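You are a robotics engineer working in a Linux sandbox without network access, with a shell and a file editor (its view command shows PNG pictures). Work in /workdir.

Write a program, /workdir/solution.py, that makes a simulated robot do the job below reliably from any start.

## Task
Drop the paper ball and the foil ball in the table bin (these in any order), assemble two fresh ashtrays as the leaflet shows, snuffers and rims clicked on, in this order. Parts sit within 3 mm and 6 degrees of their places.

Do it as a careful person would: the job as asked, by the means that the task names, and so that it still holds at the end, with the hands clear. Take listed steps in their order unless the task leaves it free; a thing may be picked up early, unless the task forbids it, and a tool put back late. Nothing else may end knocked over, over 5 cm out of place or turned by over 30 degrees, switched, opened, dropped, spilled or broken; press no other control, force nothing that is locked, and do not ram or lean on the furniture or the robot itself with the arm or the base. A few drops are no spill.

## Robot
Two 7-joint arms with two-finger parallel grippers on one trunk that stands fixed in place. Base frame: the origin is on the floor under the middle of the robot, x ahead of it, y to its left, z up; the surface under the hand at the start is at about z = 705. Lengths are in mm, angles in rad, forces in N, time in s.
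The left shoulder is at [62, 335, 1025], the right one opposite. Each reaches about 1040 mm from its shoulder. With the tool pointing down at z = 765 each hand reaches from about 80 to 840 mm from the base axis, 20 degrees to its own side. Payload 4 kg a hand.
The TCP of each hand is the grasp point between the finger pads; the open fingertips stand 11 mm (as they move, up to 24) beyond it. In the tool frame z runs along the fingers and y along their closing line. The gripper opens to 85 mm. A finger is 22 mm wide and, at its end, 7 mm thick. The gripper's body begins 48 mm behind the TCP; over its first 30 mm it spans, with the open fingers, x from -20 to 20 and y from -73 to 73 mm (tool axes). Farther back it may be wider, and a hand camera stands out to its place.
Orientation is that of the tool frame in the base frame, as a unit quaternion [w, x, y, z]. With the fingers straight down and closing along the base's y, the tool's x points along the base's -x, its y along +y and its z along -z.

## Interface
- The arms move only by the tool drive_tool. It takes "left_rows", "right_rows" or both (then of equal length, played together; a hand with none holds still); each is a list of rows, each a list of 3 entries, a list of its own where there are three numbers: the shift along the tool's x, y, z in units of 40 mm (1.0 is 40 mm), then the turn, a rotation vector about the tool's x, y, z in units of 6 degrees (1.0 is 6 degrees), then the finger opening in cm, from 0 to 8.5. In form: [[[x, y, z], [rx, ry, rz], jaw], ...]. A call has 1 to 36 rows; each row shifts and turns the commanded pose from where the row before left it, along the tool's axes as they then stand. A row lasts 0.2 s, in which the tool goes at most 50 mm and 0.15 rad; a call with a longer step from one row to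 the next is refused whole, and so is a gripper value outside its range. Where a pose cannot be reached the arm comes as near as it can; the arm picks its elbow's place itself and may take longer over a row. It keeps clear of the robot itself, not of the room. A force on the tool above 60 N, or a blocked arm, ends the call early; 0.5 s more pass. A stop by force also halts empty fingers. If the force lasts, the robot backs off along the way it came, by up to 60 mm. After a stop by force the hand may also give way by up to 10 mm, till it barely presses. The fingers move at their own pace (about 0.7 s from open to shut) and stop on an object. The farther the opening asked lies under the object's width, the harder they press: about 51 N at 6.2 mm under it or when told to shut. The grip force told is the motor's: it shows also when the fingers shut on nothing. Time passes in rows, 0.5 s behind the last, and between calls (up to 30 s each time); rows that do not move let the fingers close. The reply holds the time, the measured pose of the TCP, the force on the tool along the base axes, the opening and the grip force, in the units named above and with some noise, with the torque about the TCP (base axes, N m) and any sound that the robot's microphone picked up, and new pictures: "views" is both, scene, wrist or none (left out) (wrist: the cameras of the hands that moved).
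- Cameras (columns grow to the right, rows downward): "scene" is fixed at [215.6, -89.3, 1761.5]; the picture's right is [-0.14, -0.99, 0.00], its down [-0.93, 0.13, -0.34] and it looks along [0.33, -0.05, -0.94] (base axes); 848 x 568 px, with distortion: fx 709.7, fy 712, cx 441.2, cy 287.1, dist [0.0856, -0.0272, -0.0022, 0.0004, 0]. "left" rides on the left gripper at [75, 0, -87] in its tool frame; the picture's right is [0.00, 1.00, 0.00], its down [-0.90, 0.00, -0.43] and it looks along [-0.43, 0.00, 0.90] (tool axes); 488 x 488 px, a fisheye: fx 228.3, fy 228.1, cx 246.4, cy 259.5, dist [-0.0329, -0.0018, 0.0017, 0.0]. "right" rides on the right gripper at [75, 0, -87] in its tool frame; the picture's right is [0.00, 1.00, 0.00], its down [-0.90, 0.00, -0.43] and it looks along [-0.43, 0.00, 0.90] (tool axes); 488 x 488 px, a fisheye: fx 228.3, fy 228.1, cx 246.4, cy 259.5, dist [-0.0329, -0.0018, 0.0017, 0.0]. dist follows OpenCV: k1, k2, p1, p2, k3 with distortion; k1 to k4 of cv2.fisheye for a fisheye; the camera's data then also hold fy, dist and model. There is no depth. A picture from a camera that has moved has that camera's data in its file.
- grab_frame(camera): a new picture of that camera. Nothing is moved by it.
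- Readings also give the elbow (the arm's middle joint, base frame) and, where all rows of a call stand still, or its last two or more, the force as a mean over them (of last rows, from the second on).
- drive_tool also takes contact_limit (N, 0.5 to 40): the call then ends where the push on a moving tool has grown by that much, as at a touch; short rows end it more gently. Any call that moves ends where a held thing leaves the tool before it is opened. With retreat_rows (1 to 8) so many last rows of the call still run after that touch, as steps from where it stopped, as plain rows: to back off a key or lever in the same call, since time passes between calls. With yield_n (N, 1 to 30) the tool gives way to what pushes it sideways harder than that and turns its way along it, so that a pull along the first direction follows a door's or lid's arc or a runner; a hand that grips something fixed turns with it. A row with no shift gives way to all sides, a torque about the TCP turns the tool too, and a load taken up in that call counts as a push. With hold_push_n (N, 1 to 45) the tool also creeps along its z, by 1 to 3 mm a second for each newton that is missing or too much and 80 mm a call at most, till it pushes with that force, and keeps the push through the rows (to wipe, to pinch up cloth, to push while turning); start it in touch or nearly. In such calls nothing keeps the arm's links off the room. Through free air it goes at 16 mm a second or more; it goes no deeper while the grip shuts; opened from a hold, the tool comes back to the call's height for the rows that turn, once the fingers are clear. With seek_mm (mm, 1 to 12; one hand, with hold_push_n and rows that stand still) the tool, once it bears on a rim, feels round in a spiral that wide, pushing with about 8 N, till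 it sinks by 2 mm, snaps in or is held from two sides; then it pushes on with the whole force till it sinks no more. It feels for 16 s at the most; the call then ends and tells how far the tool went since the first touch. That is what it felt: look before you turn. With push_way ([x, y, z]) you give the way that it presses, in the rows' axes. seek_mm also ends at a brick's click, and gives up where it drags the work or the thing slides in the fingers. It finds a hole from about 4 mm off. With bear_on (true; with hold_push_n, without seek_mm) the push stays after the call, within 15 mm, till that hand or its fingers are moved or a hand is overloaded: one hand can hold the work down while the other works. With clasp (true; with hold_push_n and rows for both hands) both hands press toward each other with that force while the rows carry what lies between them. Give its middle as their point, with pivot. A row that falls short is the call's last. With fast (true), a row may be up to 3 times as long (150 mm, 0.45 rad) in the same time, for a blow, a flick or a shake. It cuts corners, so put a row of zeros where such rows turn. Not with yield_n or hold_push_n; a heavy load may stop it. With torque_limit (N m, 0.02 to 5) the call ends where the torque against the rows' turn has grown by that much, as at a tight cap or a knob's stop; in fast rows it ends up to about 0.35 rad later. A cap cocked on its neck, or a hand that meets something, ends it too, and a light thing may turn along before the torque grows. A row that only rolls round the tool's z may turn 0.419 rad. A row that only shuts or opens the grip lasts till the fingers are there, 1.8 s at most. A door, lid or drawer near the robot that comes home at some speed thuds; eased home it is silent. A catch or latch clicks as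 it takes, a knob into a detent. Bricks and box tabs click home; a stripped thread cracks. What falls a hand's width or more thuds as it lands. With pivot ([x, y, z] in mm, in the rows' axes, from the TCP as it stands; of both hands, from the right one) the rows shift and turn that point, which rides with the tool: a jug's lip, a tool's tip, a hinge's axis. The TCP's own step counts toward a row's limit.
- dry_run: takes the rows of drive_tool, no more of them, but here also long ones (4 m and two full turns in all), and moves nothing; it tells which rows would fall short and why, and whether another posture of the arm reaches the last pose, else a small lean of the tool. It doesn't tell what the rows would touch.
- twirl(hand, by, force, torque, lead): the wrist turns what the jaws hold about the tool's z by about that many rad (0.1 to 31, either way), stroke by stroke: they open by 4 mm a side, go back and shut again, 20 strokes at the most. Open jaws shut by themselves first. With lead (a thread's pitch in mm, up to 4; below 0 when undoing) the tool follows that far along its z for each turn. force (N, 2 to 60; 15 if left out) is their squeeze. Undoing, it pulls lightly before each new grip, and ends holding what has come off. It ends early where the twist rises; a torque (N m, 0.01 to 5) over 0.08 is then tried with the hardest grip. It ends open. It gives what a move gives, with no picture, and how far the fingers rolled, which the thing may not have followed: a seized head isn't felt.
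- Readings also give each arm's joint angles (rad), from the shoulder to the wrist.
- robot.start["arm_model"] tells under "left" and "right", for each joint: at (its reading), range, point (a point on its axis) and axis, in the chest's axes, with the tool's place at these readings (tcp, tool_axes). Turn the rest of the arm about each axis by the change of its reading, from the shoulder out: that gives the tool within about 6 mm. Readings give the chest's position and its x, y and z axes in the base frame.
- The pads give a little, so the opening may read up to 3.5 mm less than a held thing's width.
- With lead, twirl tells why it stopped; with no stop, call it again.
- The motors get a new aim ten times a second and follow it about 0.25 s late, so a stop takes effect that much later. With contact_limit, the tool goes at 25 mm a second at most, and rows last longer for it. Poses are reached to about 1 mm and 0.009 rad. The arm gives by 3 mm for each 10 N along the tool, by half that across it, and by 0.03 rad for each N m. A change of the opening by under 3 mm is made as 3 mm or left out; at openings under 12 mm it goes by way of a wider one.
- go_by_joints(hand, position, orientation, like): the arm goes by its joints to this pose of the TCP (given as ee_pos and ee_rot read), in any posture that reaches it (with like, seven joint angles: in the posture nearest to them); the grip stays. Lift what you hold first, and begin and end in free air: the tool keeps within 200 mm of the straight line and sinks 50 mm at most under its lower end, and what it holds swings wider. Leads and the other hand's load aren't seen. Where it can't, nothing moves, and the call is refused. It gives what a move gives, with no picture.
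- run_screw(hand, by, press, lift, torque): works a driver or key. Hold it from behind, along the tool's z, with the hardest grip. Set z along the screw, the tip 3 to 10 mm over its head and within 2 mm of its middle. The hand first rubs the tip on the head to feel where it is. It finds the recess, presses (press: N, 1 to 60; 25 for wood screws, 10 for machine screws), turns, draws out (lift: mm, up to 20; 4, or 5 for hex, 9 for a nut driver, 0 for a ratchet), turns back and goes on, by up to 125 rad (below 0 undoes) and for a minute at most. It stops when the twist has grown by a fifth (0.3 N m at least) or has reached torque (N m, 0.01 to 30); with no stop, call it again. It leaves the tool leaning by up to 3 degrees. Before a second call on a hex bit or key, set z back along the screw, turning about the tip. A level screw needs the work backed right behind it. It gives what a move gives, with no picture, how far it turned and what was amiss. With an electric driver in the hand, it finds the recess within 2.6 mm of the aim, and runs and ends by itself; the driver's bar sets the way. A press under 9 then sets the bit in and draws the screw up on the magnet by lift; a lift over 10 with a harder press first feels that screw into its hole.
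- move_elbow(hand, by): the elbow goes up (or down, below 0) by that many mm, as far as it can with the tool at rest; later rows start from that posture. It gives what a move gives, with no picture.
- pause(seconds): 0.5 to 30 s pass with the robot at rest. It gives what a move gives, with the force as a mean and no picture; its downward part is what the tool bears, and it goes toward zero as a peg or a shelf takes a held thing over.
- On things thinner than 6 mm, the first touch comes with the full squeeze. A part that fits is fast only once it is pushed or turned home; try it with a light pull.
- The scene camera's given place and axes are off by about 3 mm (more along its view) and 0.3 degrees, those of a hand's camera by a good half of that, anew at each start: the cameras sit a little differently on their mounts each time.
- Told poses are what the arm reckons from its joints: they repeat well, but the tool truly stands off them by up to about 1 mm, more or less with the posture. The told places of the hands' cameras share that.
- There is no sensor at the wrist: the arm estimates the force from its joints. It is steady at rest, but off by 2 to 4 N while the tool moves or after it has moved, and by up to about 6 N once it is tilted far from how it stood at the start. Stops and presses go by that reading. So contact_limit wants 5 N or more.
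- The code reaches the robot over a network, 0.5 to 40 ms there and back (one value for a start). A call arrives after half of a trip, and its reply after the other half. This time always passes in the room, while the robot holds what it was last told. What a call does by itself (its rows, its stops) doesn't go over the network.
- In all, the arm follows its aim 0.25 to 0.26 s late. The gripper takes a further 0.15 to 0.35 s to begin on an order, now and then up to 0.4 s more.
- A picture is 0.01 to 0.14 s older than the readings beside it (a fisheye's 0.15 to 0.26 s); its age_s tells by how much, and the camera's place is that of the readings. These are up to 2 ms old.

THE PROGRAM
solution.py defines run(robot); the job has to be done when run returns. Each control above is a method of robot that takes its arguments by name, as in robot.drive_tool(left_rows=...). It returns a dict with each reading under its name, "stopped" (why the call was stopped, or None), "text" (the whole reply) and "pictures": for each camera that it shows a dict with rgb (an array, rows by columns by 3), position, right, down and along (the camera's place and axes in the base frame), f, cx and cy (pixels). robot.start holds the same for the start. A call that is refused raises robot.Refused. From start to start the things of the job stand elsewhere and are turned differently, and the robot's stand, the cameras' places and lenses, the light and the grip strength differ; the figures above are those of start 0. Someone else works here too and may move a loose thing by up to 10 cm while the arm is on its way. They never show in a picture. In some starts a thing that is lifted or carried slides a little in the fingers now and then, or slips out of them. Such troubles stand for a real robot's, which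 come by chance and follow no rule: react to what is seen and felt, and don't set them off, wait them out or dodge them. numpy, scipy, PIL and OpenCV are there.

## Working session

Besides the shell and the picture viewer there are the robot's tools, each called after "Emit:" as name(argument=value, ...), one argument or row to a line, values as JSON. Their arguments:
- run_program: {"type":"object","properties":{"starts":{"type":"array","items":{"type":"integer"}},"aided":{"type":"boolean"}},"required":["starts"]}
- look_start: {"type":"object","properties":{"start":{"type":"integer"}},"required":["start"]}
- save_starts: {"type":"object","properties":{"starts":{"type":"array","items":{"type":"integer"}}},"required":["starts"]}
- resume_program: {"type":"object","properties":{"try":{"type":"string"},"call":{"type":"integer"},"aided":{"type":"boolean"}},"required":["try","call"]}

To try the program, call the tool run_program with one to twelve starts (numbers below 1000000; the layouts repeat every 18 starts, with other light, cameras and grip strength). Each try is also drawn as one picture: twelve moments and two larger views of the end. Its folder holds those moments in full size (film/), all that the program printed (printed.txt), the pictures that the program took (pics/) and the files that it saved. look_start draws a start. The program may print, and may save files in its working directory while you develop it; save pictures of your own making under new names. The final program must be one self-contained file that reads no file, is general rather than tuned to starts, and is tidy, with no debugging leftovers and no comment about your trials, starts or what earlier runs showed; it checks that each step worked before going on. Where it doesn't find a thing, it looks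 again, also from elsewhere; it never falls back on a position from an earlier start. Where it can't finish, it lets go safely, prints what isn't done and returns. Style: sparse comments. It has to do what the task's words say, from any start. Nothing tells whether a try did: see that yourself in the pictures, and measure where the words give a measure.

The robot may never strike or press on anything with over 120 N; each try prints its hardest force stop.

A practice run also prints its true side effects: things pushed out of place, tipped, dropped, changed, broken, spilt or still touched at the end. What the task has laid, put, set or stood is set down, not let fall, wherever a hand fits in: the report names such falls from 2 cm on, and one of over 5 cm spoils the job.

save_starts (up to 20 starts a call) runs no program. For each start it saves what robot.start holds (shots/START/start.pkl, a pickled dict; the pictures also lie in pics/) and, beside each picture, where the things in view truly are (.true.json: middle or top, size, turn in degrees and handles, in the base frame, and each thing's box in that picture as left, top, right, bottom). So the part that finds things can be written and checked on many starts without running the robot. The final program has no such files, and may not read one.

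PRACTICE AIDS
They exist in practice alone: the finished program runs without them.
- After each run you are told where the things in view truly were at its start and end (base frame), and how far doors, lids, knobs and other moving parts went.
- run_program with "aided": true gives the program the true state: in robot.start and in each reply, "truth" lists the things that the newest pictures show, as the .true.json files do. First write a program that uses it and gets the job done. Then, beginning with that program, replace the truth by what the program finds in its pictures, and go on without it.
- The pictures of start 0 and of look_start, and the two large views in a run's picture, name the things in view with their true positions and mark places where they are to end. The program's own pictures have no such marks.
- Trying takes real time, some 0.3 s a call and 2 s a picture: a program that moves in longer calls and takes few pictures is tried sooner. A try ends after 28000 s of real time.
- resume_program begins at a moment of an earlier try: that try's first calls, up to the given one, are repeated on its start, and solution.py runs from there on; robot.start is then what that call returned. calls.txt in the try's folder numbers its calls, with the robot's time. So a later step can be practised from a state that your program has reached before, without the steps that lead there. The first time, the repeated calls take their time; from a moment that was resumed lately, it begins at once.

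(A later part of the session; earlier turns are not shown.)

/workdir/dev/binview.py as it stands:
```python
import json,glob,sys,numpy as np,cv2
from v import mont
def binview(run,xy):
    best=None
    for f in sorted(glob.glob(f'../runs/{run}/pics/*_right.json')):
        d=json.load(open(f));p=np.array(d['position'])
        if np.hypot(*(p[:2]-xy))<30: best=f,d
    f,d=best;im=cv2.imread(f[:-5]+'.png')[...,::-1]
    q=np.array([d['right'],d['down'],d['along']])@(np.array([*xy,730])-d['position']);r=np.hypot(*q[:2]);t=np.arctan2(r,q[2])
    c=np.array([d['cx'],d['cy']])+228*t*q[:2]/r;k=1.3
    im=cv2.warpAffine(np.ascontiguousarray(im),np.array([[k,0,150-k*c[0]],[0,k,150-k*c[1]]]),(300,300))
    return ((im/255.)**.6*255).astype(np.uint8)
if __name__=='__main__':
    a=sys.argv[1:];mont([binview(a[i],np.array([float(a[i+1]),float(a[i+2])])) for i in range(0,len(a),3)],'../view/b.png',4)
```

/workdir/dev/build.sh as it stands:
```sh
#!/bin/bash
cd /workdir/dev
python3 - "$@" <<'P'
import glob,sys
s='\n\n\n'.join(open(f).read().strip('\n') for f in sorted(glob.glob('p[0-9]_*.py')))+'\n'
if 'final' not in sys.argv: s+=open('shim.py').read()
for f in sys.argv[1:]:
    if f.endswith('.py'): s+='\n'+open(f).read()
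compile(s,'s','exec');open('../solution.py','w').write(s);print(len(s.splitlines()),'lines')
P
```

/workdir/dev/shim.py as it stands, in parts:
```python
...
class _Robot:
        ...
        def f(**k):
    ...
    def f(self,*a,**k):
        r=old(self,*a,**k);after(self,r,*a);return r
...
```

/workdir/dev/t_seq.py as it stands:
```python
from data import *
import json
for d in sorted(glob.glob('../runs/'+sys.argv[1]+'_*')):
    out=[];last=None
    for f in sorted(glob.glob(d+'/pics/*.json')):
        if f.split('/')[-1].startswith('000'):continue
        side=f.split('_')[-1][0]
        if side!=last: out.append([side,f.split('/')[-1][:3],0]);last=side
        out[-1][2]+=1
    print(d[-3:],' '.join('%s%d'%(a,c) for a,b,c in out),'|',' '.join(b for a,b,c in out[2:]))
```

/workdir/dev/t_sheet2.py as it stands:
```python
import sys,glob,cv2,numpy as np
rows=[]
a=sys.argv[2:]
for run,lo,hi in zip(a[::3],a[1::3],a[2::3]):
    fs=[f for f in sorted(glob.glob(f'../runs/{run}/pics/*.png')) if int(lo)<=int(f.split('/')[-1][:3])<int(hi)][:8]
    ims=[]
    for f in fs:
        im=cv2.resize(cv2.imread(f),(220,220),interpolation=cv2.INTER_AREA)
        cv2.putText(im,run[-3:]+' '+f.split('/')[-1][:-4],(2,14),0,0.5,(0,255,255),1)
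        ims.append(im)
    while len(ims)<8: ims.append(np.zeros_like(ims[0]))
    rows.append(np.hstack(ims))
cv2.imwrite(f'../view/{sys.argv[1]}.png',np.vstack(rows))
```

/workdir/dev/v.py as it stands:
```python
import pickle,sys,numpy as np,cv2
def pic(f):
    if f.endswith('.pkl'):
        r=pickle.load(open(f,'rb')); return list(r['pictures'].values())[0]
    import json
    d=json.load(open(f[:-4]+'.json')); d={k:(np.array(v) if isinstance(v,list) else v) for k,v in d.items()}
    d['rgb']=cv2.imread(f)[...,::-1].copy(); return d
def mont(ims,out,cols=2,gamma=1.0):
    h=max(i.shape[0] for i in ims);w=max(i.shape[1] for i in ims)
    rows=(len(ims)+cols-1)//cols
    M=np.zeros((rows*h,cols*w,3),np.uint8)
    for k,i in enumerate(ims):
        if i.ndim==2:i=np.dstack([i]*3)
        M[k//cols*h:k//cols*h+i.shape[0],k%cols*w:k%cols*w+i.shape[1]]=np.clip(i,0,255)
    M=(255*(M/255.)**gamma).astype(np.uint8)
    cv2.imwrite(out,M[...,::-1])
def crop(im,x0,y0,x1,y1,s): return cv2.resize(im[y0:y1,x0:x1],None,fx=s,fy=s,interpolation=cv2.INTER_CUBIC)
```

```bash
cd /workdir && grep "look\|located\|MISHAP\|DONE\|in bin\|Error" runs/036_*/log.txt | cut -c1-130; cd dev && ./build.sh final && awk 'length>120' ../solution.py | wc -l && grep -c "shim\|_S\.\|truth" ../solution.py; python3 -m pyflakes ../solution.py 2>&1 | head -3; cp ../solution.py ../solution_v6.py.bak; diff ../solution_v5.py.bak ../solution.py
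```

```text
  70.6 c3  look 1 survey right [ 620.7 -179.   998.8] yaw -0 twist -0.31 [-0.   0.7 -0.5  1.5  0.3  1.1 -0.6]
  73.8 c6  look 2 locate right [ 681.4 -287.9  936.7] yaw 0 twist -0.08 [-0.2  0.8 -0.5  1.4  0.4  1.  -0.3]
  73.8 c6 located bin [ 682.5 -287.1  753.5] tilt 0.0 sc 0.99 ERR [-0.5  0.9 -1.5] true tilt 0 yaw -87.0
  76.7 c9  look 3 locate right [ 640.4 -177.9  893.4] yaw 0 twist -0.30 [ 0.   0.8 -0.4  1.5  0.4  0.9 -0.6]
  79.2 c12  look 4 locate right [ 575.5 -178.8  893.4] yaw -0 twist -0.35 [ 0.   0.7 -0.4  1.7  0.4  0.8 -0.7]
  79.2 c12 located foil ball [ 640.3 -178.9  719. ] tilt 0.0 sc 1.02 ERR [-2.7 -0.9  3. ] true tilt 0 yaw -17.0
  84.9 c17  look 5 pick_ball right [ 665.5 -108.9  876.4] yaw 70 twist 0.95 [-0.1  1.1 -0.7  1.2  0.7  1.1  0.5]
  96.5 c24  look 6 bin_ball right [ 750.9 -261.   936.7] yaw 20 twist 0.27 [-0.2  1.  -0.6  1.   0.5  1.2  0. ]
 104.5 c30  look 7 bin_ball right [ 681.1 -286.8  933.1] yaw 20 twist 0.31 [-0.3  0.9 -0.6  1.4  0.5  1.1 -0. ]
 104.5 c30 in bin True
 104.5 c30 DONE right foil ball cpu 4 
 106.6 c33  look 8 locate right [ 680.9 -287.2  937.8] yaw 20 twist 0.31 [-0.3  0.8 -0.6  1.4  0.5  1.1 -0. ]
 106.6 c33 located bin [ 682.4 -287.5  753.5] tilt 0.0 sc 0.94 ERR [-0.6  0.5 -1.5] true tilt 0 yaw -87.0
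 110.3 c36  look 9 locate right [674.4 -46.3 893.6] yaw 20 twist -0.10 [ 0.2  1.  -0.5  1.2  0.5  1.1 -0.4]
 112.8 c39  look 10 locate right [609.  -46.7 892.8] yaw 20 twist -0.15 [ 0.2  0.9 -0.5  1.4  0.5  0.9 -0.5]
 112.8 c39 located paper ball [676.  -48.7 719. ] tilt 0.0 sc 0.95 ERR [-1.   1.3 -1. ] true tilt 0 yaw -92.0
 118.3 c44  look 11 pick_ball right [689.   25.5 880.1] yaw 80 twist 0.96 [ 0.2  1.2 -0.7  0.7  0.7  1.3  0.7]
 132.7 c53  look 12 bin_ball right [ 750.1 -262.7  935.1] yaw 20 twist 0.28 [-0.2  1.  -0.6  1.   0.5  1.2 -0. ]
 140.5 c59  look 13 bin_ball right [ 681.3 -288.1  933.4] yaw 20 twist 0.31 [-0.3  0.9 -0.6  1.4  0.5  1.1 -0. ]
 140.5 c59 in bin True
 140.5 c59 DONE right paper ball cpu 7 
1560 lines
0
0
python3.13: No module named pyflakes
880,881c880,881
<     def in_sight(self, thing, view):
<         line = np.linspace(thing.middle, view.position, 40)[4:]
---
>     def in_sight(self, thing, eye):
>         line = np.linspace(thing.middle, eye, 40)[4:]
1249c1249
<         if table.in_sight(ball, view) and all(apart(table.off_walls(t).middle, ball.middle) > 7 for t in seen):
---
>         if table.in_sight(ball, view.position) and all(apart(table.off_walls(t).middle, ball.middle) > 7 for t in seen):
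1312a1313,1322
>     def slanting_view(self, hand, thing):
>         """A view from just over the grip, or from the far side if something would hide the part from there."""
>         table, pose = self.table, shifted(self.plan_grip(hand, thing), (thing.height + 25) * UP)
>         eye = pose.position + pose.rot @ CAMERA
>         opposite = at_height(thing.middle + 0.8 * (thing.middle - eye), TABLE + 180)
>         if not table.in_sight(thing, eye) and table.in_sight(thing, opposite):
>             return table.look_down(hand, opposite, 180, [(0, pose.rot)])
>         table.travel(hand, pose)
>         return hand.look()
> 
1315,1316c1325
<         table.travel(hand, shifted(self.plan_grip(hand, read_mark(above, thing)), (thing.height + 25) * UP))
<         slanting = hand.look()
---
>         slanting = self.slanting_view(hand, read_mark(above, thing))
1333c1342
<     def grasp(self, hand, thing):
---
>     def grasp(self, hand, thing, narrower=0):
1336c1345
<         hand.jaw = part.opening
---
>         hand.jaw = part.opening - narrower
1429c1438
<         if abs(error) < 0.04 or not thing.mark.any():
---
>         if abs(error) < 0.04 + 0.01 * min(len(hand.failed), 2) or not thing.mark.any():
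1431c1440,1441
<         self.grasp(hand, thing)
---
>         self.grasp(hand, thing, 4)  # there is little room beside the snuffer
>         hand.failed += hand.chosen  # a further turn takes another grip
```

Emit:
run_program(
  starts=[306,307,308,309,310,311,312,313,314,315,316,317],
)

```text
start 306: the program ran to its end; ended at 604 s after 437 calls; force stops 0; side effects: none; picture: runs/037_start306/film.png
truly, at the start (base frame, mm): paper ball middle [677.0, -50.0, 720.0], turned -92.0 degrees; table bin middle [683.0, -288.0, 755.0], turned -87.0 degrees; foil ball middle [643.0, -178.0, 716.0], turned -17.0 degrees; ashtray stand middle [493.0, -90.0, 716.0], turned -81.0 degrees; steel dish middle [436.0, 141.0, 730.0], turned -92.0 degrees; black liner middle [577.0, 154.0, 731.0], turned 0.0 degrees; steel grate middle [558.0, 269.0, 720.0], turned -92.0 degrees; steel dish middle [440.0, -302.0, 730.0], turned -90.0 degrees; black liner middle [558.0, -302.0, 731.0], turned -90.0 degrees; steel grate middle [558.0, -434.0, 720.0], turned -90.0 degrees; brass snuffer middle [515.0, 87.0, 722.0], turned 88.0 degrees; notched rim middle [443.0, 273.0, 720.0], turned 178.0 degrees; brass snuffer middle [517.0, -513.0, 714.0], turned -4.0 degrees; notched rim middle [443.0, -434.0, 720.0], turned 180.0 degrees; green parts board middle [498.0, -368.0, 709.0], turned -90.0 degrees; paper scrap middle [704.0, -487.0, 715.0], its own corners [[711.0, -467.0, 717.0], [683.0, -483.0, 709.0], [698.0, -504.0, 710.0], [721.0, -488.0, 710.0]], 100% lying open
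truly, at the end (base frame, mm): paper ball middle [764.0, -238.0, 720.0], turned -156.0 degrees; table bin middle [760.0, -225.0, 755.0], turned -87.0 degrees; foil ball middle [789.0, -243.0, 720.0], turned 61.0 degrees; ashtray stand middle [493.0, -90.0, 716.0], turned -81.0 degrees; steel dish middle [485.0, -35.0, 738.0], turned 177.0 degrees; black liner middle [486.0, -35.0, 743.0], turned -80.0 degrees; steel grate middle [485.0, -36.0, 748.0], turned 99.0 degrees; steel dish middle [502.0, -144.0, 738.0], turned -51.0 degrees; black liner middle [502.0, -145.0, 743.0], turned 0.0 degrees; steel grate middle [502.0, -145.0, 748.0], turned -81.0 degrees; brass snuffer middle [486.0, -35.0, 764.0], turned 18.0 degrees; notched rim middle [485.0, -35.0, 757.0], turned 159.0 degrees; brass snuffer middle [502.0, -145.0, 764.0], turned 79.0 degrees; notched rim middle [502.0, -144.0, 757.0], turned -82.0 degrees; green parts board middle [496.0, 205.0, 709.0], turned -92.0 degrees; green parts board middle [498.0, -368.0, 709.0], turned -90.0 degrees

start 307: the program ran to its end; ended at 517 s after 366 calls; force stops 0; side effects: none; picture: runs/037_start307/film.png
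truly, at the start (base frame, mm): paper ball middle [755.0, -70.0, 720.0], turned -76.0 degrees; table bin middle [726.0, -280.0, 755.0], turned -86.0 degrees; foil ball middle [748.0, -127.0, 720.0], turned 45.0 degrees; ashtray stand middle [581.0, -104.0, 716.0], turned -87.0 degrees; steel dish middle [493.0, 85.0, 730.0], turned -15.0 degrees; black liner middle [608.0, 102.0, 731.0], turned -90.0 degrees; steel grate middle [633.0, 252.0, 720.0], turned 44.0 degrees; steel dish middle [483.0, -297.0, 730.0], turned -91.0 degrees; black liner middle [601.0, -299.0, 731.0], turned -91.0 degrees; steel grate middle [599.0, -431.0, 720.0], turned -91.0 degrees; brass snuffer middle [534.0, 201.0, 722.0], turned -15.0 degrees; notched rim middle [483.0, 292.0, 719.0], turned 174.0 degrees; brass snuffer middle [544.0, -364.0, 722.0], turned 179.0 degrees; notched rim middle [452.0, -430.0, 720.0], turned -158.0 degrees; green parts board middle [540.0, -364.0, 709.0], turned -91.0 degrees; green parts board middle [548.0, 168.0, 709.0], turned -90.0 degrees
truly, at the end (base frame, mm): paper ball middle [731.0, -275.0, 720.0], turned -161.0 degrees; table bin middle [726.0, -280.0, 755.0], turned -86.0 degrees; foil ball middle [748.0, -295.0, 720.0], turned 152.0 degrees; ashtray stand middle [581.0, -104.0, 716.0], turned -87.0 degrees; black liner middle [579.0, -49.0, 743.0], turned -169.0 degrees; steel grate middle [579.0, -49.0, 748.0], turned -89.0 degrees; steel dish middle [584.0, -159.0, 738.0], turned -51.0 degrees; black liner middle [585.0, -159.0, 743.0], turned -1.0 degrees; steel grate middle [585.0, -159.0, 748.0], turned -88.0 degrees; brass snuffer middle [579.0, -49.0, 764.0], turned -104.0 degrees; notched rim middle [579.0, -49.0, 757.0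], turned 154.0 degrees; brass snuffer middle [585.0, -159.0, 764.0], turned -90.0 degrees; notched rim middle [584.0, -159.0, 757.0], turned -87.0 degrees; green parts board middle [548.0, 168.0, 709.0], turned -90.0 degrees; green parts board middle [540.0, -364.0, 709.0], turned -91.0 degrees; ashtray middle [748.0, -497.0, 724.0], turned -166.0 degrees

start 308: the program ran to its end; ended at 730 s after 523 calls; force stops 0; side effects: none; picture: runs/037_start308/film.png
truly, at the start (base frame, mm): paper ball middle [639.0, 138.0, 720.0], turned -98.0 degrees; table bin middle [629.0, -103.0, 755.0], turned -86.0 degrees; foil ball middle [591.0, 13.0, 716.0], turned -47.0 degrees; ashtray stand middle [480.0, 110.0, 716.0], turned -88.0 degrees; steel dish middle [372.0, 360.0, 730.0], turned 103.0 degrees; black liner middle [565.0, 299.0, 730.0], turned 169.0 degrees; steel grate middle [548.0, 410.0, 720.0], turned 163.0 degrees; steel dish middle [367.0, -92.0, 730.0], turned 54.0 degrees; black liner middle [508.0, -102.0, 731.0], turned -90.0 degrees; steel grate middle [508.0, -234.0, 720.0], turned -90.0 degrees; brass snuffer middle [390.0, 228.0, 714.0], turned 175.0 degrees; notched rim middle [424.0, 483.0, 720.0], turned 169.0 degrees; brass snuffer middle [489.0, -316.0, 714.0], turned 0.0 degrees; notched rim middle [393.0, -234.0, 720.0], turned 180.0 degrees; green parts board middle [448.0, -168.0, 709.0], turned -90.0 degrees; green parts board middle [448.0, 368.0, 709.0], turned -90.0 degrees
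truly, at the end (base frame, mm): table bin middle [629.0, -103.0, 755.0], turned -86.0 degrees; ashtray stand middle [480.0, 110.0, 716.0], turned -88.0 degrees; steel dish middle [478.0, 165.0, 738.0], turned 25.0 degrees; black liner middle [479.0, 165.0, 743.0], turned 78.0 degrees; steel grate middle [479.0, 165.0, 748.0], turned 95.0 degrees; steel dish middle [483.0, 54.0, 738.0], turned 134.0 degrees; black liner middle [484.0, 54.0, 743.0], turned -10.0 degrees; steel grate middle [484.0, 54.0, 748.0], turned -88.0 degrees; brass snuffer middle [479.0, 165.0, 764.0], turned -145.0 degrees; notched rim middle [478.0, 165.0, 757.0], turned 35.0 degrees; brass snuffer middle [484.0, 54.0, 764.0], turned -94.0 degrees; notched rim middle [483.0, 54.0, 757.0], turned -85.0 degrees; green parts board middle [448.0, -168.0, 709.0], turned -90.0 degrees; green parts board middle [448.0, 368.0, 709.0], turned -90.0 degrees; ashtray middle [648.0, -297.0, 724.0], turned -166.0 degrees; sponge middle [650.0, 580.0, 721.0]

start 309: the program ran to its end; ended at 537 s after 372 calls; force stops 0; side effects: none; picture: runs/037_start309/film.png
truly, at the start (base frame, mm): paper ball middle [575.0, -94.0, 720.0], turned -90.0 degrees; table bin middle [578.0, -280.0, 755.0], turned -85.0 degrees; foil ball middle [633.0, -186.0, 716.0], turned 102.0 degrees; ashtray stand middle [420.0, -97.0, 716.0], turned 81.0 degrees; steel dish middle [340.0, 102.0, 730.0], turned -90.0 degrees; black liner middle [509.0, 114.0, 731.0], turned 93.0 degrees; steel grate middle [453.0, 267.0, 720.0], turned -8.0 degrees; steel dish middle [313.0, -317.0, 730.0], turned -46.0 degrees; black liner middle [458.0, -302.0, 731.0], turned -90.0 degrees; steel grate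 middle [458.0, -434.0, 720.0], turned -90.0 degrees; brass snuffer middle [402.0, 168.0, 722.0], turned 180.0 degrees; notched rim middle [343.0, 234.0, 720.0], turned 180.0 degrees; brass snuffer middle [402.0, -368.0, 722.0], turned 180.0 degrees; notched rim middle [321.0, -479.0, 719.0], turned -128.0 degrees; green parts board middle [398.0, -368.0, 709.0], turned -90.0 degrees; shallow used ashtray middle [575.0, -120.0, 717.0], turned -90.0 degrees
truly, at the end (base frame, mm): table bin middle [578.0, -280.0, 755.0], turned -85.0 degrees; ashtray stand middle [420.0, -97.0, 716.0], turned 81.0 degrees; steel dish middle [429.0, -42.0, 738.0], turned 179.0 degrees; black liner middle [430.0, -43.0, 743.0], turned 13.0 degrees; steel grate middle [430.0, -43.0, 748.0], turned -99.0 degrees; steel dish middle [412.0, -152.0, 738.0], turned 26.0 degrees; black liner middle [412.0, -152.0, 743.0], turned -30.0 degrees; steel grate middle [412.0, -152.0, 748.0], turned 82.0 degrees; brass snuffer middle [430.0, -43.0, 764.0], turned 110.0 degrees; notched rim middle [429.0, -42.0, 757.0], turned 141.0 degrees; brass snuffer middle [412.0, -152.0, 764.0], turned -109.0 degrees; notched rim middle [412.0, -152.0, 757.0], turned 22.0 degrees; green parts board middle [398.0, -368.0, 709.0], turned -90.0 degrees; green parts board middle [398.0, 168.0, 709.0], turned -90.0 degrees; ashtray middle [598.0, -497.0, 724.0], turned -166.0 degrees; sponge middle [600.0, 380.0, 721.0]

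start 310: the program ran to its end; ended at 536 s after 375 calls; force stops 0; side effects: none; picture: runs/037_start310/film.png
truly, at the start (base frame, mm): paper ball middle [744.0, 41.0, 720.0], turned -90.0 degrees; table bin middle [732.0, -162.0, 755.0], turned -91.0 degrees; foil ball middle [739.0, -30.0, 720.0], turned 25.0 degrees; ashtray stand middle [581.0, 8.0, 716.0], turned -93.0 degrees; steel dish middle [478.0, 212.0, 730.0], turned -90.0 degrees; black liner middle [624.0, 201.0, 731.0], turned -160.0 degrees; steel grate middle [648.0, 354.0, 719.0], turned -69.0 degrees; steel dish middle [490.0, -202.0, 730.0], turned -90.0 degrees; black liner middle [608.0, -202.0, 731.0], turned -90.0 degrees; steel grate middle [597.0, -390.0, 720.0], turned 85.0 degrees; brass snuffer middle [540.0, 278.0, 722.0], turned 180.0 degrees; notched rim middle [481.0, 344.0, 720.0], turned 180.0 degrees; brass snuffer middle [552.0, -268.0, 722.0], turned 180.0 degrees; notched rim middle [469.0, -372.0, 719.0], turned -180.0 degrees; green parts board middle [548.0, -268.0, 709.0], turned -90.0 degrees; green parts board middle [536.0, 278.0, 709.0], turned -90.0 degrees
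truly, at the end (base frame, mm): paper ball middle [734.0, -173.0, 722.0], turned -107.0 degrees; table bin middle [732.0, -162.0, 755.0], turned -91.0 degrees; foil ball middle [727.0, -195.0, 720.0], turned -54.0 degrees; ashtray stand middle [581.0, 8.0, 716.0], turned -93.0 degrees; black liner middle [586.0, 63.0, 743.0], turned 110.0 degrees; steel grate middle [586.0, 63.0, 748.0], turned 87.0 degrees; steel dish middle [579.0, -48.0, 738.0], turned -62.0 degrees; black liner middle [580.0, -48.0, 743.0], turned -1.0 degrees; steel grate middle [580.0, -48.0, 748.0], turned 86.0 degrees; brass snuffer middle [586.0, 63.0, 764.0], turned 89.0 degrees; notched rim middle [585.0, 63.0, 757.0], turned 146.0 degrees; brass snuffer middle [580.0, -48.0, 764.0], turned -90.0 degrees; notched rim middle [579.0, -48.0, 757.0], turned -95.0 degrees; green parts board middle [536.0, 278.0, 709.0], turned -90.0 degrees; green parts board middle [548.0, -268.0, 709.0], turned -90.0 degrees; ashtray middle [748.0, -397.0, 724.0], turned -166.0 degrees

start 311: the program ran to its end; ended at 529 s after 377 calls; force stops 0; side effects: none; picture: runs/037_start311/film.png
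truly, at the start (base frame, mm): paper ball middle [742.0, -91.0, 720.0], turned -90.0 degrees; table bin middle [734.0, -298.0, 755.0], turned -88.0 degrees; foil ball middle [756.0, -136.0, 720.0], turned 127.0 degrees; ashtray stand middle [573.0, -100.0, 716.0], turned -90.0 degrees; steel dish middle [490.0, 102.0, 730.0], turned -90.0 degrees; black liner middle [641.0, 121.0, 731.0], turned 162.0 degrees; steel grate middle [608.0, 290.0, 720.0], turned -5.0 degrees; steel dish middle [493.0, -315.0, 730.0], turned 20.0 degrees; black liner middle [617.0, -271.0, 731.0], turned 86.0 degrees; steel grate middle [608.0, -434.0, 720.0], turned -90.0 degrees; brass snuffer middle [461.0, 174.0, 722.0], turned -117.0 degrees; notched rim middle [489.0, 263.0, 720.0], turned -160.0 degrees; brass snuffer middle [633.0, -358.0, 722.0], turned -22.0 degrees; notched rim middle [462.0, -496.0, 718.0], turned -123.0 degrees; green parts board middle [548.0, 168.0, 709.0], turned -90.0 degrees; green parts board middle [548.0, -368.0, 709.0], turned -90.0 degrees
truly, at the end (base frame, mm): paper ball middle [755.0, -322.0, 718.0], turned -164.0 degrees; table bin middle [734.0, -298.0, 755.0], turned -88.0 degrees; foil ball middle [718.0, -289.0, 720.0], turned 34.0 degrees; ashtray stand middle [573.0, -100.0, 716.0], turned -90.0 degrees; black liner middle [574.0, -44.0, 743.0], turned 82.0 degrees; steel grate middle [574.0, -44.0, 748.0], turned -88.0 degrees; steel dish middle [574.0, -155.0, 738.0], turned 69.0 degrees; black liner middle [574.0, -156.0, 743.0], turned 176.0 degrees; steel grate middle [573.0, -156.0, 748.0], turned 90.0 degrees; brass snuffer middle [574.0, -44.0, 764.0], turned 163.0 degrees; notched rim middle [574.0, -45.0, 757.0],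 turned 150.0 degrees; brass snuffer middle [574.0, -156.0, 764.0], turned 67.0 degrees; notched rim middle [574.0, -155.0, 757.0], turned -87.0 degrees; green parts board middle [548.0, -368.0, 709.0], turned -90.0 degrees; green parts board middle [548.0, 168.0, 709.0], turned -90.0 degrees; ashtray middle [748.0, -497.0, 724.0], turned -166.0 degrees

start 312: the program ran to its end; ended at 538 s after 384 calls; force stops 0; side effects: none; picture: runs/037_start312/film.png
truly, at the start (base frame, mm): paper ball middle [639.0, 35.0, 720.0], turned -97.0 degrees; table bin middle [638.0, -185.0, 755.0], turned -90.0 degrees; foil ball middle [576.0, -89.0, 716.0], turned -28.0 degrees; ashtray stand middle [448.0, 16.0, 716.0], turned -97.0 degrees; steel dish middle [395.0, 215.0, 730.0], turned -87.0 degrees; black liner middle [512.0, 220.0, 731.0], turned -87.0 degrees; steel grate middle [509.0, 393.0, 720.0], turned -63.0 degrees; steel dish middle [358.0, -186.0, 730.0], turned 99.0 degrees; black liner middle [508.0, -202.0, 731.0], turned -90.0 degrees; steel grate middle [508.0, -334.0, 720.0], turned -90.0 degrees; brass snuffer middle [376.0, 282.0, 722.0], turned -80.0 degrees; notched rim middle [388.0, 389.0, 720.0], turned -7.0 degrees; brass snuffer middle [368.0, -296.0, 722.0], turned 2.0 degrees; notched rim middle [392.0, -387.0, 720.0], turned 156.0 degrees; green parts board middle [448.0, -268.0, 709.0], turned -90.0 degrees; green parts board middle [449.0, 283.0, 709.0], turned -87.0 degrees
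truly, at the end (base frame, mm): paper ball middle [625.0, -183.0, 721.0], turned -150.0 degrees; table bin middle [638.0, -185.0, 755.0], turned -90.0 degrees; foil ball middle [663.0, -198.0, 720.0], turned 156.0 degrees; ashtray stand middle [448.0, 16.0, 716.0], turned -97.0 degrees; steel dish middle [456.0, 72.0, 738.0], turned 171.0 degrees; black liner middle [457.0, 71.0, 743.0], turned -177.0 degrees; steel grate middle [457.0, 72.0, 748.0], turned -98.0 degrees; steel dish middle [442.0, -39.0, 738.0], turned 109.0 degrees; black liner middle [443.0, -39.0, 743.0], turned 0.0 degrees; steel grate middle [443.0, -39.0, 748.0], turned 83.0 degrees; brass snuffer middle [457.0, 71.0, 764.0], turned -180.0 degrees; notched rim middle [456.0, 72.0, 757.0], turned -98.0 degrees; brass snuffer middle [443.0, -39.0, 764.0], turned 72.0 degrees; notched rim middle [442.0, -39.0, 757.0], turned -95.0 degrees; green parts board middle [448.0, -268.0, 709.0], turned -90.0 degrees; green parts board middle [449.0, 283.0, 709.0], turned -87.0 degrees

start 313: the program ran to its end; ended at 573 s after 395 calls; force stops 0; side effects: none; picture: runs/037_start313/film.png
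truly, at the start (base frame, mm): paper ball middle [753.0, -66.0, 720.0], turned -90.0 degrees; table bin middle [730.0, -255.0, 755.0], turned -91.0 degrees; foil ball middle [697.0, -42.0, 716.0], turned 22.0 degrees; ashtray stand middle [570.0, -54.0, 716.0], turned -90.0 degrees; steel dish middle [490.0, 152.0, 730.0], turned -90.0 degrees; black liner middle [646.0, 134.0, 731.0], turned 19.0 degrees; steel grate middle [644.0, 273.0, 720.0], turned -87.0 degrees; steel dish middle [490.0, -252.0, 730.0], turned -90.0 degrees; black liner middle [608.0, -252.0, 731.0], turned -90.0 degrees; steel grate middle [608.0, -384.0, 720.0], turned -90.0 degrees; brass snuffer middle [602.0, 364.0, 714.0], turned 177.0 degrees; notched rim middle [469.0, 316.0, 719.0], turned -51.0 degrees; brass snuffer middle [552.0, -318.0, 722.0], turned 180.0 degrees; notched rim middle [465.0, -411.0, 720.0], turned -139.0 degrees; green parts board middle [548.0, 218.0, 709.0], turned -90.0 degrees; green parts board middle [548.0, -318.0, 709.0], turned -90.0 degrees
truly, at the end (base frame, mm): paper ball middle [751.0, -274.0, 721.0], turned -158.0 degrees; table bin middle [730.0, -255.0, 755.0], turned -91.0 degrees; foil ball middle [726.0, -246.0, 720.0], turned 167.0 degrees; ashtray stand middle [570.0, -54.0, 716.0], turned -90.0 degrees; steel dish middle [570.0, 1.0, 738.0], turned 170.0 degrees; black liner middle [571.0, 2.0, 743.0], turned -61.0 degrees; steel grate middle [571.0, 2.0, 748.0], turned -90.0 degrees; steel dish middle [570.0, -109.0, 738.0], turned -50.0 degrees; black liner middle [571.0, -109.0, 743.0], turned 0.0 degrees; steel grate middle [570.0, -110.0, 748.0], turned 90.0 degrees; brass snuffer middle [571.0, 2.0, 764.0], turned -92.0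 degrees; notched rim middle [570.0, 1.0, 757.0], turned -90.0 degrees; brass snuffer middle [571.0, -109.0, 764.0], turned -89.0 degrees; notched rim middle [570.0, -109.0, 757.0], turned -92.0 degrees; green parts board middle [548.0, 218.0, 709.0], turned -90.0 degrees; green parts board middle [548.0, -318.0, 709.0], turned -90.0 degrees

start 314: the program ran to its end; ended at 528 s after 381 calls; force stops 0; side effects: none; picture: runs/037_start314/film.png
truly, at the start (base frame, mm): paper ball middle [530.0, -97.0, 720.0], turned -91.0 degrees; table bin middle [588.0, -285.0, 755.0], turned -90.0 degrees; foil ball middle [505.0, -161.0, 720.0], turned -105.0 degrees; ashtray stand middle [379.0, -99.0, 716.0], turned -91.0 degrees; steel dish middle [340.0, 102.0, 730.0], turned -90.0 degrees; black liner middle [458.0, 102.0, 731.0], turned -90.0 degrees; steel grate middle [489.0, 213.0, 720.0], turned -143.0 degrees; steel dish middle [335.0, -285.0, 730.0], turned -15.0 degrees; black liner middle [458.0, -302.0, 731.0], turned -90.0 degrees; steel grate middle [458.0, -434.0, 720.0], turned -90.0 degrees; brass snuffer middle [402.0, 168.0, 722.0], turned 180.0 degrees; notched rim middle [343.0, 234.0, 720.0], turned 180.0 degrees; brass snuffer middle [402.0, -368.0, 722.0], turned 180.0 degrees; notched rim middle [343.0, -434.0, 720.0], turned 180.0 degrees; green parts board middle [398.0, -368.0, 709.0], turned -90.0 degrees; green parts board middle [398.0, 168.0, 709.0], turned -90.0 degrees
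truly, at the end (base frame, mm): paper ball middle [617.0, -272.0, 720.0], turned 1.0 degrees; table bin middle [588.0, -285.0, 755.0], turned -90.0 degrees; foil ball middle [581.0, -289.0, 720.0], turned 90.0 degrees; ashtray stand middle [379.0, -99.0, 716.0], turned -91.0 degrees; steel dish middle [380.0, -44.0, 738.0], turned -171.0 degrees; black liner middle [381.0, -44.0, 743.0], turned -161.0 degrees; steel grate middle [381.0, -44.0, 748.0], turned 89.0 degrees; steel dish middle [379.0, -155.0, 738.0], turned 57.0 degrees; black liner middle [379.0, -156.0, 743.0], turned 1.0 degrees; steel grate middle [379.0, -156.0, 748.0], turned 91.0 degrees; brass snuffer middle [381.0, -44.0, 764.0], turned 110.0 degrees; notched rim middle [380.0, -44.0, 757.0], turned 28.0 degrees; brass snuffer middle [379.0, -156.0, 764.0], turned -96.0 degrees; notched rim middle [379.0, -155.0, 757.0], turned -89.0 degrees; green parts board middle [398.0, -368.0, 709.0], turned -90.0 degrees; green parts board middle [398.0, 168.0, 709.0], turned -90.0 degrees

start 315: the program ran to its end; ended at 589 s after 413 calls; force stops 0; side effects: none; picture: runs/037_start315/film.png
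truly, at the start (base frame, mm): paper ball middle [723.0, -37.0, 720.0], turned -79.0 degrees; table bin middle [738.0, -235.0, 755.0], turned -90.0 degrees; foil ball middle [718.0, -93.0, 720.0], turned 50.0 degrees; ashtray stand middle [572.0, -44.0, 716.0], turned -94.0 degrees; steel dish middle [482.0, 148.0, 730.0], turned -89.0 degrees; black liner middle [618.0, 166.0, 731.0], turned 18.0 degrees; steel grate middle [650.0, 314.0, 719.0], turned -37.0 degrees; steel dish middle [490.0, -252.0, 730.0], turned -90.0 degrees; black liner middle [624.0, -226.0, 731.0], turned -79.0 degrees; steel grate middle [608.0, -384.0, 720.0], turned -90.0 degrees; brass snuffer middle [492.0, 221.0, 722.0], turned -100.0 degrees; notched rim middle [483.0, 319.0, 720.0], turned -81.0 degrees; brass snuffer middle [626.0, -301.0, 722.0], turned 150.0 degrees; notched rim middle [493.0, -384.0, 720.0], turned 180.0 degrees; green parts board middle [539.0, 215.0, 709.0], turned -89.0 degrees; green parts board middle [548.0, -318.0, 709.0], turned -90.0 degrees
truly, at the end (base frame, mm): paper ball middle [741.0, -234.0, 720.0], turned -140.0 degrees; table bin middle [738.0, -235.0, 755.0], turned -90.0 degrees; foil ball middle [740.0, -208.0, 720.0], turned -98.0 degrees; ashtray stand middle [537.0, -67.0, 716.0], turned -95.0 degrees; steel dish middle [543.0, -12.0, 738.0], turned 171.0 degrees; black liner middle [544.0, -12.0, 743.0], turned -73.0 degrees; steel grate middle [543.0, -12.0, 748.0], turned -96.0 degrees; steel dish middle [533.0, -122.0, 738.0], turned -49.0 degrees; black liner middle [534.0, -122.0, 743.0], turned -2.0 degrees; steel grate middle [534.0, -121.0, 748.0], turned 86.0 degrees; brass snuffer middle [544.0, -12.0, 764.0], turned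 169.0 degrees; notched rim middle [543.0, -12.0, 757.0], turned 148.0 degrees; brass snuffer middle [534.0, -122.0, 764.0], turned -120.0 degrees; notched rim middle [533.0, -122.0, 757.0], turned -93.0 degrees; green parts board middle [539.0, 215.0, 709.0], turned -89.0 degrees; green parts board middle [548.0, -318.0, 709.0], turned -90.0 degrees

start 316: the program ran to its end; ended at 745 s after 531 calls; force stops 0; side effects: none; picture: runs/037_start316/film.png
truly, at the start (base frame, mm): paper ball middle [738.0, 88.0, 720.0], turned -71.0 degrees; table bin middle [727.0, -145.0, 755.0], turned -90.0 degrees; foil ball middle [674.0, -41.0, 716.0], turned -80.0 degrees; ashtray stand middle [529.0, 44.0, 716.0], turned 52.0 degrees; steel dish middle [454.0, 265.0, 730.0], turned 95.0 degrees; black liner middle [604.0, 256.0, 731.0], turned -94.0 degrees; steel grate middle [614.0, 388.0, 720.0], turned -94.0 degrees; steel dish middle [490.0, -152.0, 730.0], turned -90.0 degrees; black liner middle [608.0, -152.0, 731.0], turned -90.0 degrees; steel grate middle [608.0, -284.0, 720.0], turned -90.0 degrees; brass snuffer middle [632.0, 468.0, 714.0], turned 0.0 degrees; notched rim middle [475.0, 433.0, 719.0], turned 109.0 degrees; brass snuffer middle [490.0, -230.0, 722.0], turned -38.0 degrees; notched rim middle [476.0, -312.0, 720.0], turned 103.0 degrees; green parts board middle [549.0, 327.0, 709.0], turned -94.0 degrees; green parts board middle [548.0, -218.0, 709.0], turned -90.0 degrees
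truly, at the end (base frame, mm): paper ball middle [717.0, -132.0, 720.0], turned 166.0 degrees; table bin middle [727.0, -145.0, 755.0], turned -90.0 degrees; ashtray stand middle [529.0, 44.0, 716.0], turned 52.0 degrees; steel dish middle [565.0, 88.0, 738.0], turned -26.0 degrees; black liner middle [565.0, 87.0, 743.0], turned 176.0 degrees; steel grate middle [565.0, 87.0, 748.0], turned -127.0 degrees; steel dish middle [496.0, 0.0, 738.0], turned -59.0 degrees; black liner middle [495.0, -1.0, 743.0], turned -20.0 degrees; steel grate middle [495.0, -1.0, 748.0], turned 54.0 degrees; brass snuffer middle [565.0, 87.0, 764.0], turned -179.0 degrees; notched rim middle [565.0, 88.0, 757.0], turned -9.0 degrees; brass snuffer middle [495.0, -1.0, 764.0], turned 83.0 degrees; notched rim middle [496.0, 0.0, 757.0], turned 111.0 degrees; green parts board middle [549.0, 327.0, 709.0], turned -94.0 degrees; green parts board middle [548.0, -218.0, 709.0], turned -90.0 degrees; ashtray middle [748.0, -347.0, 724.0], turned -166.0 degrees

start 317: the program ran to its end; ended at 636 s after 445 calls; force stops 0; side effects: none; picture: runs/037_start317/film.png
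truly, at the start (base frame, mm): paper ball middle [676.0, 68.0, 720.0], turned -94.0 degrees; table bin middle [680.0, -143.0, 755.0], turned -95.0 degrees; foil ball middle [707.0, 12.0, 720.0], turned -109.0 degrees; ashtray stand middle [514.0, 44.0, 716.0], turned -85.0 degrees; steel dish middle [426.0, 229.0, 730.0], turned -13.0 degrees; black liner middle [590.0, 321.0, 731.0], turned 75.0 degrees; steel grate middle [558.0, 447.0, 719.0], turned 113.0 degrees; steel dish middle [440.0, -152.0, 730.0], turned -90.0 degrees; black liner middle [558.0, -152.0, 731.0], turned -90.0 degrees; steel grate middle [558.0, -284.0, 720.0], turned -90.0 degrees; brass snuffer middle [565.0, 170.0, 714.0], turned 160.0 degrees; notched rim middle [416.0, 441.0, 718.0], turned 120.0 degrees; brass snuffer middle [502.0, -218.0, 722.0], turned 180.0 degrees; notched rim middle [412.0, -293.0, 720.0], turned -116.0 degrees; green parts board middle [498.0, 318.0, 709.0], turned -90.0 degrees; shallow used ashtray middle [675.0, 42.0, 717.0], turned -94.0 degrees
truly, at the end (base frame, mm): table bin middle [680.0, -143.0, 755.0], turned -95.0 degrees; ashtray stand middle [514.0, 44.0, 716.0], turned -85.0 degrees; steel dish middle [510.0, 99.0, 738.0], turned -114.0 degrees; black liner middle [510.0, 99.0, 743.0], turned -16.0 degrees; steel grate middle [510.0, 98.0, 748.0], turned 94.0 degrees; steel dish middle [519.0, -11.0, 738.0], turned -62.0 degrees; black liner middle [520.0, -11.0, 743.0], turned -10.0 degrees; steel grate middle [520.0, -11.0, 748.0], turned -86.0 degrees; brass snuffer middle [510.0, 99.0, 764.0], turned 116.0 degrees; notched rim middle [510.0, 99.0, 757.0], turned 35.0 degrees; brass snuffer middle [520.0, -11.0, 764.0], turned -90.0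 degrees; notched rim middle [519.0, -11.0, 757.0], turned -86.0 degrees; green parts board middle [498.0, 318.0, 709.0], turned -90.0 degrees; green parts board middle [498.0, -218.0, 709.0], turned -90.0 degrees; ashtray middle [698.0, -347.0, 724.0], turned -166.0 degrees; sponge middle [700.0, 530.0, 721.0]
```

```bash
cd /workdir/dev && cat ../runs/037_*/printed.txt | wc -c; python3 t_seq.py 037; python3 binview.py 037_start308 629 -103 037_start309 578 -280 037_start316 727 -145 037_start317 680 -143
python3 - <<'EOF'
import numpy as np,glob
D={306:"493 -90 -81|485 -35 486 -35 485 -36 99 486 -35 485 -35 159|502 -144 502 -145 502 -145 -81 502 -145 502 -144 -82",
307:"581 -104 -87|nan nan 579 -49 579 -49 -89 579 -49 579 -49 154|584 -159 585 -159 585 -159 -88 585 -159 584 -159 -87",
308:"480 110 -88|478 165 479 165 479 165 95 479 165 478 165 35|483 54 484 54 484 54 -88 484 54 483 54 -85",
309:"420 -97 -99|429 -42 430 -43 430 -43 -99 430 -43 429 -42 141|412 -152 412 -152 412 -152 82 412 -152 412 -152 22",
310:"581 8 -93|nan nan 586 63 586 63 87 586 63 585 63 146|579 -48 580 -48 580 -48 86 580 -48 579 -48 -95",
311:"573 -100 -90|nan nan 574 -44 574 -44 -88 574 -44 574 -45 150|574 -155 574 -156 573 -156 90 574 -156 574 -155 -87",
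312:"448 16 -97|456 72 457 71 457 72 -98 457 71 456 72 -98|442 -39 443 -39 443 -39 83 443 -39 442 -39 -95",
313:"570 -54 -90|570 1 571 2 571 2 -90 571 2 570 1 -90|570 -109 571 -109 570 -110 90 571 -109 570 -109 -92",
314:"379 -99 -91|380 -44 381 -44 381 -44 89 381 -44 380 -44 28|379 -155 379 -156 379 -156 91 379 -156 379 -155 -89",
315:"537 -67 -95|543 -12 544 -12 543 -12 -96 544 -12 543 -12 148|533 -122 534 -122 534 -121 86 534 -122 533 -122 -93",
316:"529 44 -128|565 88 565 87 565 87 -127 565 87 565 88 -9|496 0 495 -1 495 -1 54 495 -1 496 0 111",
317:"514 44 -85|510 99 510 99 510 98 94 510 99 510 99 35|519 -11 520 -11 520 -11 -86 520 -11 519 -11 -86"}
for s,t in D.items():
    a,*b=[np.array(p.split(),float) for p in t.split('|')];d=[];y=[]
    for k,v in zip((-1,1),b):
        c=a[:2]+k*56*np.array([np.cos(np.radians(a[2])),np.sin(np.radians(a[2]))])
        d+=[np.hypot(*(v[i:i+2]-c)) for i in (0,2,4,7,9)]
        y+=[(v[6]-a[2]+90)%180-90,(v[11]-a[2]+60)%120-60]
    print(s,'%.1f mm %.0f deg;'%(np.nanmax(d),np.abs(y).max()),end=' ')
print()
for d in sorted(glob.glob('../runs/037_*')):
    fs=[f.split('/')[-1][:3] for f in sorted(glob.glob(d+'/pics/*.png')) if not f.split('/')[-1].startswith('000')]
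    L=[l.split() for l in open(d+'/calls.txt')]
    g=[i for i,l in enumerate(L) if l[3]=='grab_frame']
    for k in range(len(g)-1):
        t=[round(float(L[i][1])-float(L[i-1][1]),1) for i in range(g[k]+1,g[k+1])]
        if len(t)>=4 and (0.95<t[-4]<1.25 or t[-4]<0.55): print(d[-3:],fs[k],*t)
EOF
python3 t_sheet2.py s3 037_start306 47 100
```

```text
0
306 r6 l4 r15 l4 r5 l4 r4 l4 r10 l4 r5 l7 | 048 135 162 200 228 254 282 359 391 438
307 r6 l4 r14 l4 r4 l4 r4 l4 r4 l4 r5 l4 | 047 130 157 181 209 237 263 295 331 374
308 r6 l4 r14 l6 r4 l4 r4 l10 r10 l17 r4 l5 | 047 130 172 198 225 252 314 385 494 529
309 r6 l4 r14 l4 r5 l4 r4 l4 r4 l4 r5 l4 | 047 133 161 194 222 248 274 306 339 384
310 r6 l4 r14 l4 r4 l4 r5 l6 r4 l4 r4 l4 | 047 132 161 189 215 250 291 322 355 390
311 r6 l4 r16 l4 r4 l4 r4 l4 r4 l4 r4 l5 | 047 141 168 197 223 249 277 311 347 378
312 r6 l4 r17 l4 r4 l4 r4 l4 r4 l5 r4 l4 | 047 149 177 206 233 259 285 316 359 395
313 r6 l4 r14 l4 r4 l4 r4 l4 r4 l10 r4 l4 | 047 132 159 186 212 238 265 298 375 410
314 r6 l4 r14 l4 r4 l4 r4 l4 r5 l4 r5 l4 | 048 135 165 193 219 248 273 317 349 394
315 r10 l4 r14 l4 r6 l4 r6 l5 r4 l4 r5 l4 | 062 147 174 214 240 280 318 352 384 429
316 r6 l4 r21 l4 r4 l4 r4 l4 r14 l11 r6 l7 | 047 153 178 205 231 257 284 387 477 533
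317 r6 l4 r14 l4 r7 l4 r4 l4 r4 l17 r4 l4 | 047 133 162 199 225 253 280 313 427 460
306 1.8 mm 1 deg; 307 1.4 mm 2 deg; 308 2.0 mm 3 deg; 309 1.8 mm 1 deg; 310 2.3 mm 2 deg; 311 1.4 mm 3 deg; 312 2.3 mm 2 deg; 313 1.4 mm 2 deg; 314 1.4 mm 2 deg; 315 2.6 mm 3 deg; 316 1.9 mm 2 deg; 317 2.0 mm 1 deg; 
306 173 1.7 0.7 0.8 0.7 1.8 1.1 1.3 1.7 0.7
306 346 2.2 0.8 0.7 1.8 1.3 1.3 1.3 1.1 2.9 2.4 0.7
306 380 2.5 1.9 1.3 1.3 1.3 1.2 2.8 2.8 0.7
306 441 2.3 1.7 1.5 0.7 1.8 1.2 1.3 2.6 0.7
307 184 1.9 2.1 1.7 0.7 1.1 1.4 2.9 0.7
307 284 2.4 0.7 2.1 1.3 1.2 1.1 3.1 2.1 0.7
307 318 2.5 0.6 0.7 2.0 1.3 1.3 1.3 1.1 2.9 3.0 0.7
308 133 1.9 2.3 2.0 0.7 0.4 1.3 3.6 0.7
308 255 2.0 1.7 1.8 0.7 1.1 1.2 1.3 2.7 0.8
308 272 2.0 1.7 1.7 0.7 1.5 1.1 1.3 2.8 0.8
308 373 2.6 0.7 0.7 2.0 1.3 1.3 1.1 2.8 2.7 0.7
308 391 1.8 0.7 2.3 1.6 1.1 1.3 2.8 0.7
308 482 2.5 0.7 0.7 1.7 1.3 1.3 1.2 2.8 3.0 0.7
308 542 1.9 0.8 0.7 0.7 3.4 1.1 1.3 1.7 0.7
309 295 2.5 2.1 1.3 1.3 1.4 1.1 3.5 2.0 0.7
309 327 2.3 0.7 0.8 1.9 1.3 1.3 1.1 2.8 4.3 0.8
309 370 2.1 0.8 0.7 1.7 1.3 1.8 1.4 1.8 1.0 2.9 3.8 0.7
310 253 3.7 0.7 0.7 1.7 1.7 0.8 0.3 1.3 3.8 0.7
310 312 2.3 2.2 1.4 1.3 1.1 3.1 2.2 0.7
310 341 2.3 0.7 0.8 2.0 1.3 1.3 1.3 1.3 1.2 3.1 2.6 0.7
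311 299 2.3 0.7 0.7 2.0 1.3 1.3 1.3 1.1 2.9 2.1 0.7
311 335 2.4 0.8 0.7 1.8 1.3 1.3 1.4 1.0 3.0 2.7 0.8
311 388 1.9 0.7 0.7 0.7 3.5 1.1 1.4 1.7 0.7
312 054 1.7 3.4 1.7 1.1 1.2 1.1 1.1 1.4 2.8 0.7
312 306 2.7 1.8 1.4 1.3 1.1 2.8 2.6 0.7
312 329 1.7 0.7 0.8 0.7 1.8 1.1 1.4 1.8 0.7
312 350 2.7 2.0 1.3 1.3 1.2 2.7 3.2 0.7
313 287 2.5 0.7 0.7 2.1 1.3 1.3 1.1 3.0 1.9 0.8
313 364 2.5 0.8 1.9 1.3 1.3 1.3 1.2 2.9 2.8 0.7
314 056 2.0 3.3 1.5 1.1 0.9 2.6 0.7
314 284 1.6 0.7 0.7 0.7 1.7 1.1 1.3 1.8 0.7
314 305 2.7 0.7 0.7 1.9 1.3 1.3 1.1 2.7 2.0 0.7
314 338 2.8 0.7 0.7 1.8 1.3 1.2 2.8 3.7 0.7
314 361 2.0 0.7 0.7 0.7 3.1 1.2 1.3 1.7 0.7
315 096 1.8 3.3 1.5 1.9 1.2 0.9 3.2 0.7
315 177 2.0 2.1 1.8 0.7 1.9 1.1 1.4 2.5 0.8
315 243 2.0 0.7 0.8 1.7 1.7 1.0 1.1 1.3 3.8 0.8
315 341 2.7 2.0 1.3 1.4 1.3 1.1 2.8 1.9 0.8
315 373 2.3 1.8 1.4 1.3 1.3 1.2 2.9 3.7 0.7
315 394 1.9 0.7 0.7 0.9 3.2 1.2 1.5 2.5 0.7
315 415 2.1 0.7 0.8 1.7 1.4 1.8 1.3 1.4 1.1 2.8 2.8 0.7
316 287 1.7 1.9 1.7 0.9 1.8 1.1 1.3 2.8 0.7
316 354 1.6 0.7 0.7 0.8 1.7 1.1 1.3 1.8 0.7
316 374 2.3 0.7 0.7 1.9 1.3 1.3 1.4 1.1 2.7 2.2 0.7
316 437 1.7 0.7 0.7 0.7 1.7 1.1 1.3 1.8 0.7
316 466 2.7 1.9 1.3 1.3 1.4 1.3 1.1 3.1 2.6 0.7
316 490 1.9 0.7 0.9 0.7 3.1 1.1 1.3 1.7 0.8
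316 521 2.0 0.7 1.9 1.4 1.3 1.3 1.9 1.1 2.8 2.8 0.7
316 537 2.3 0.7 1.7 1.5 0.7 4.3 1.2 1.1 3.8 0.7
317 302 2.5 0.7 0.7 2.0 1.3 1.3 1.2 2.7 1.6 0.7
317 393 1.7 0.7 0.7 0.7 1.6 1.2 1.3 1.8 0.7
317 414 2.3 0.7 0.8 2.0 1.3 1.3 1.4 1.1 2.9 3.0 0.7
```

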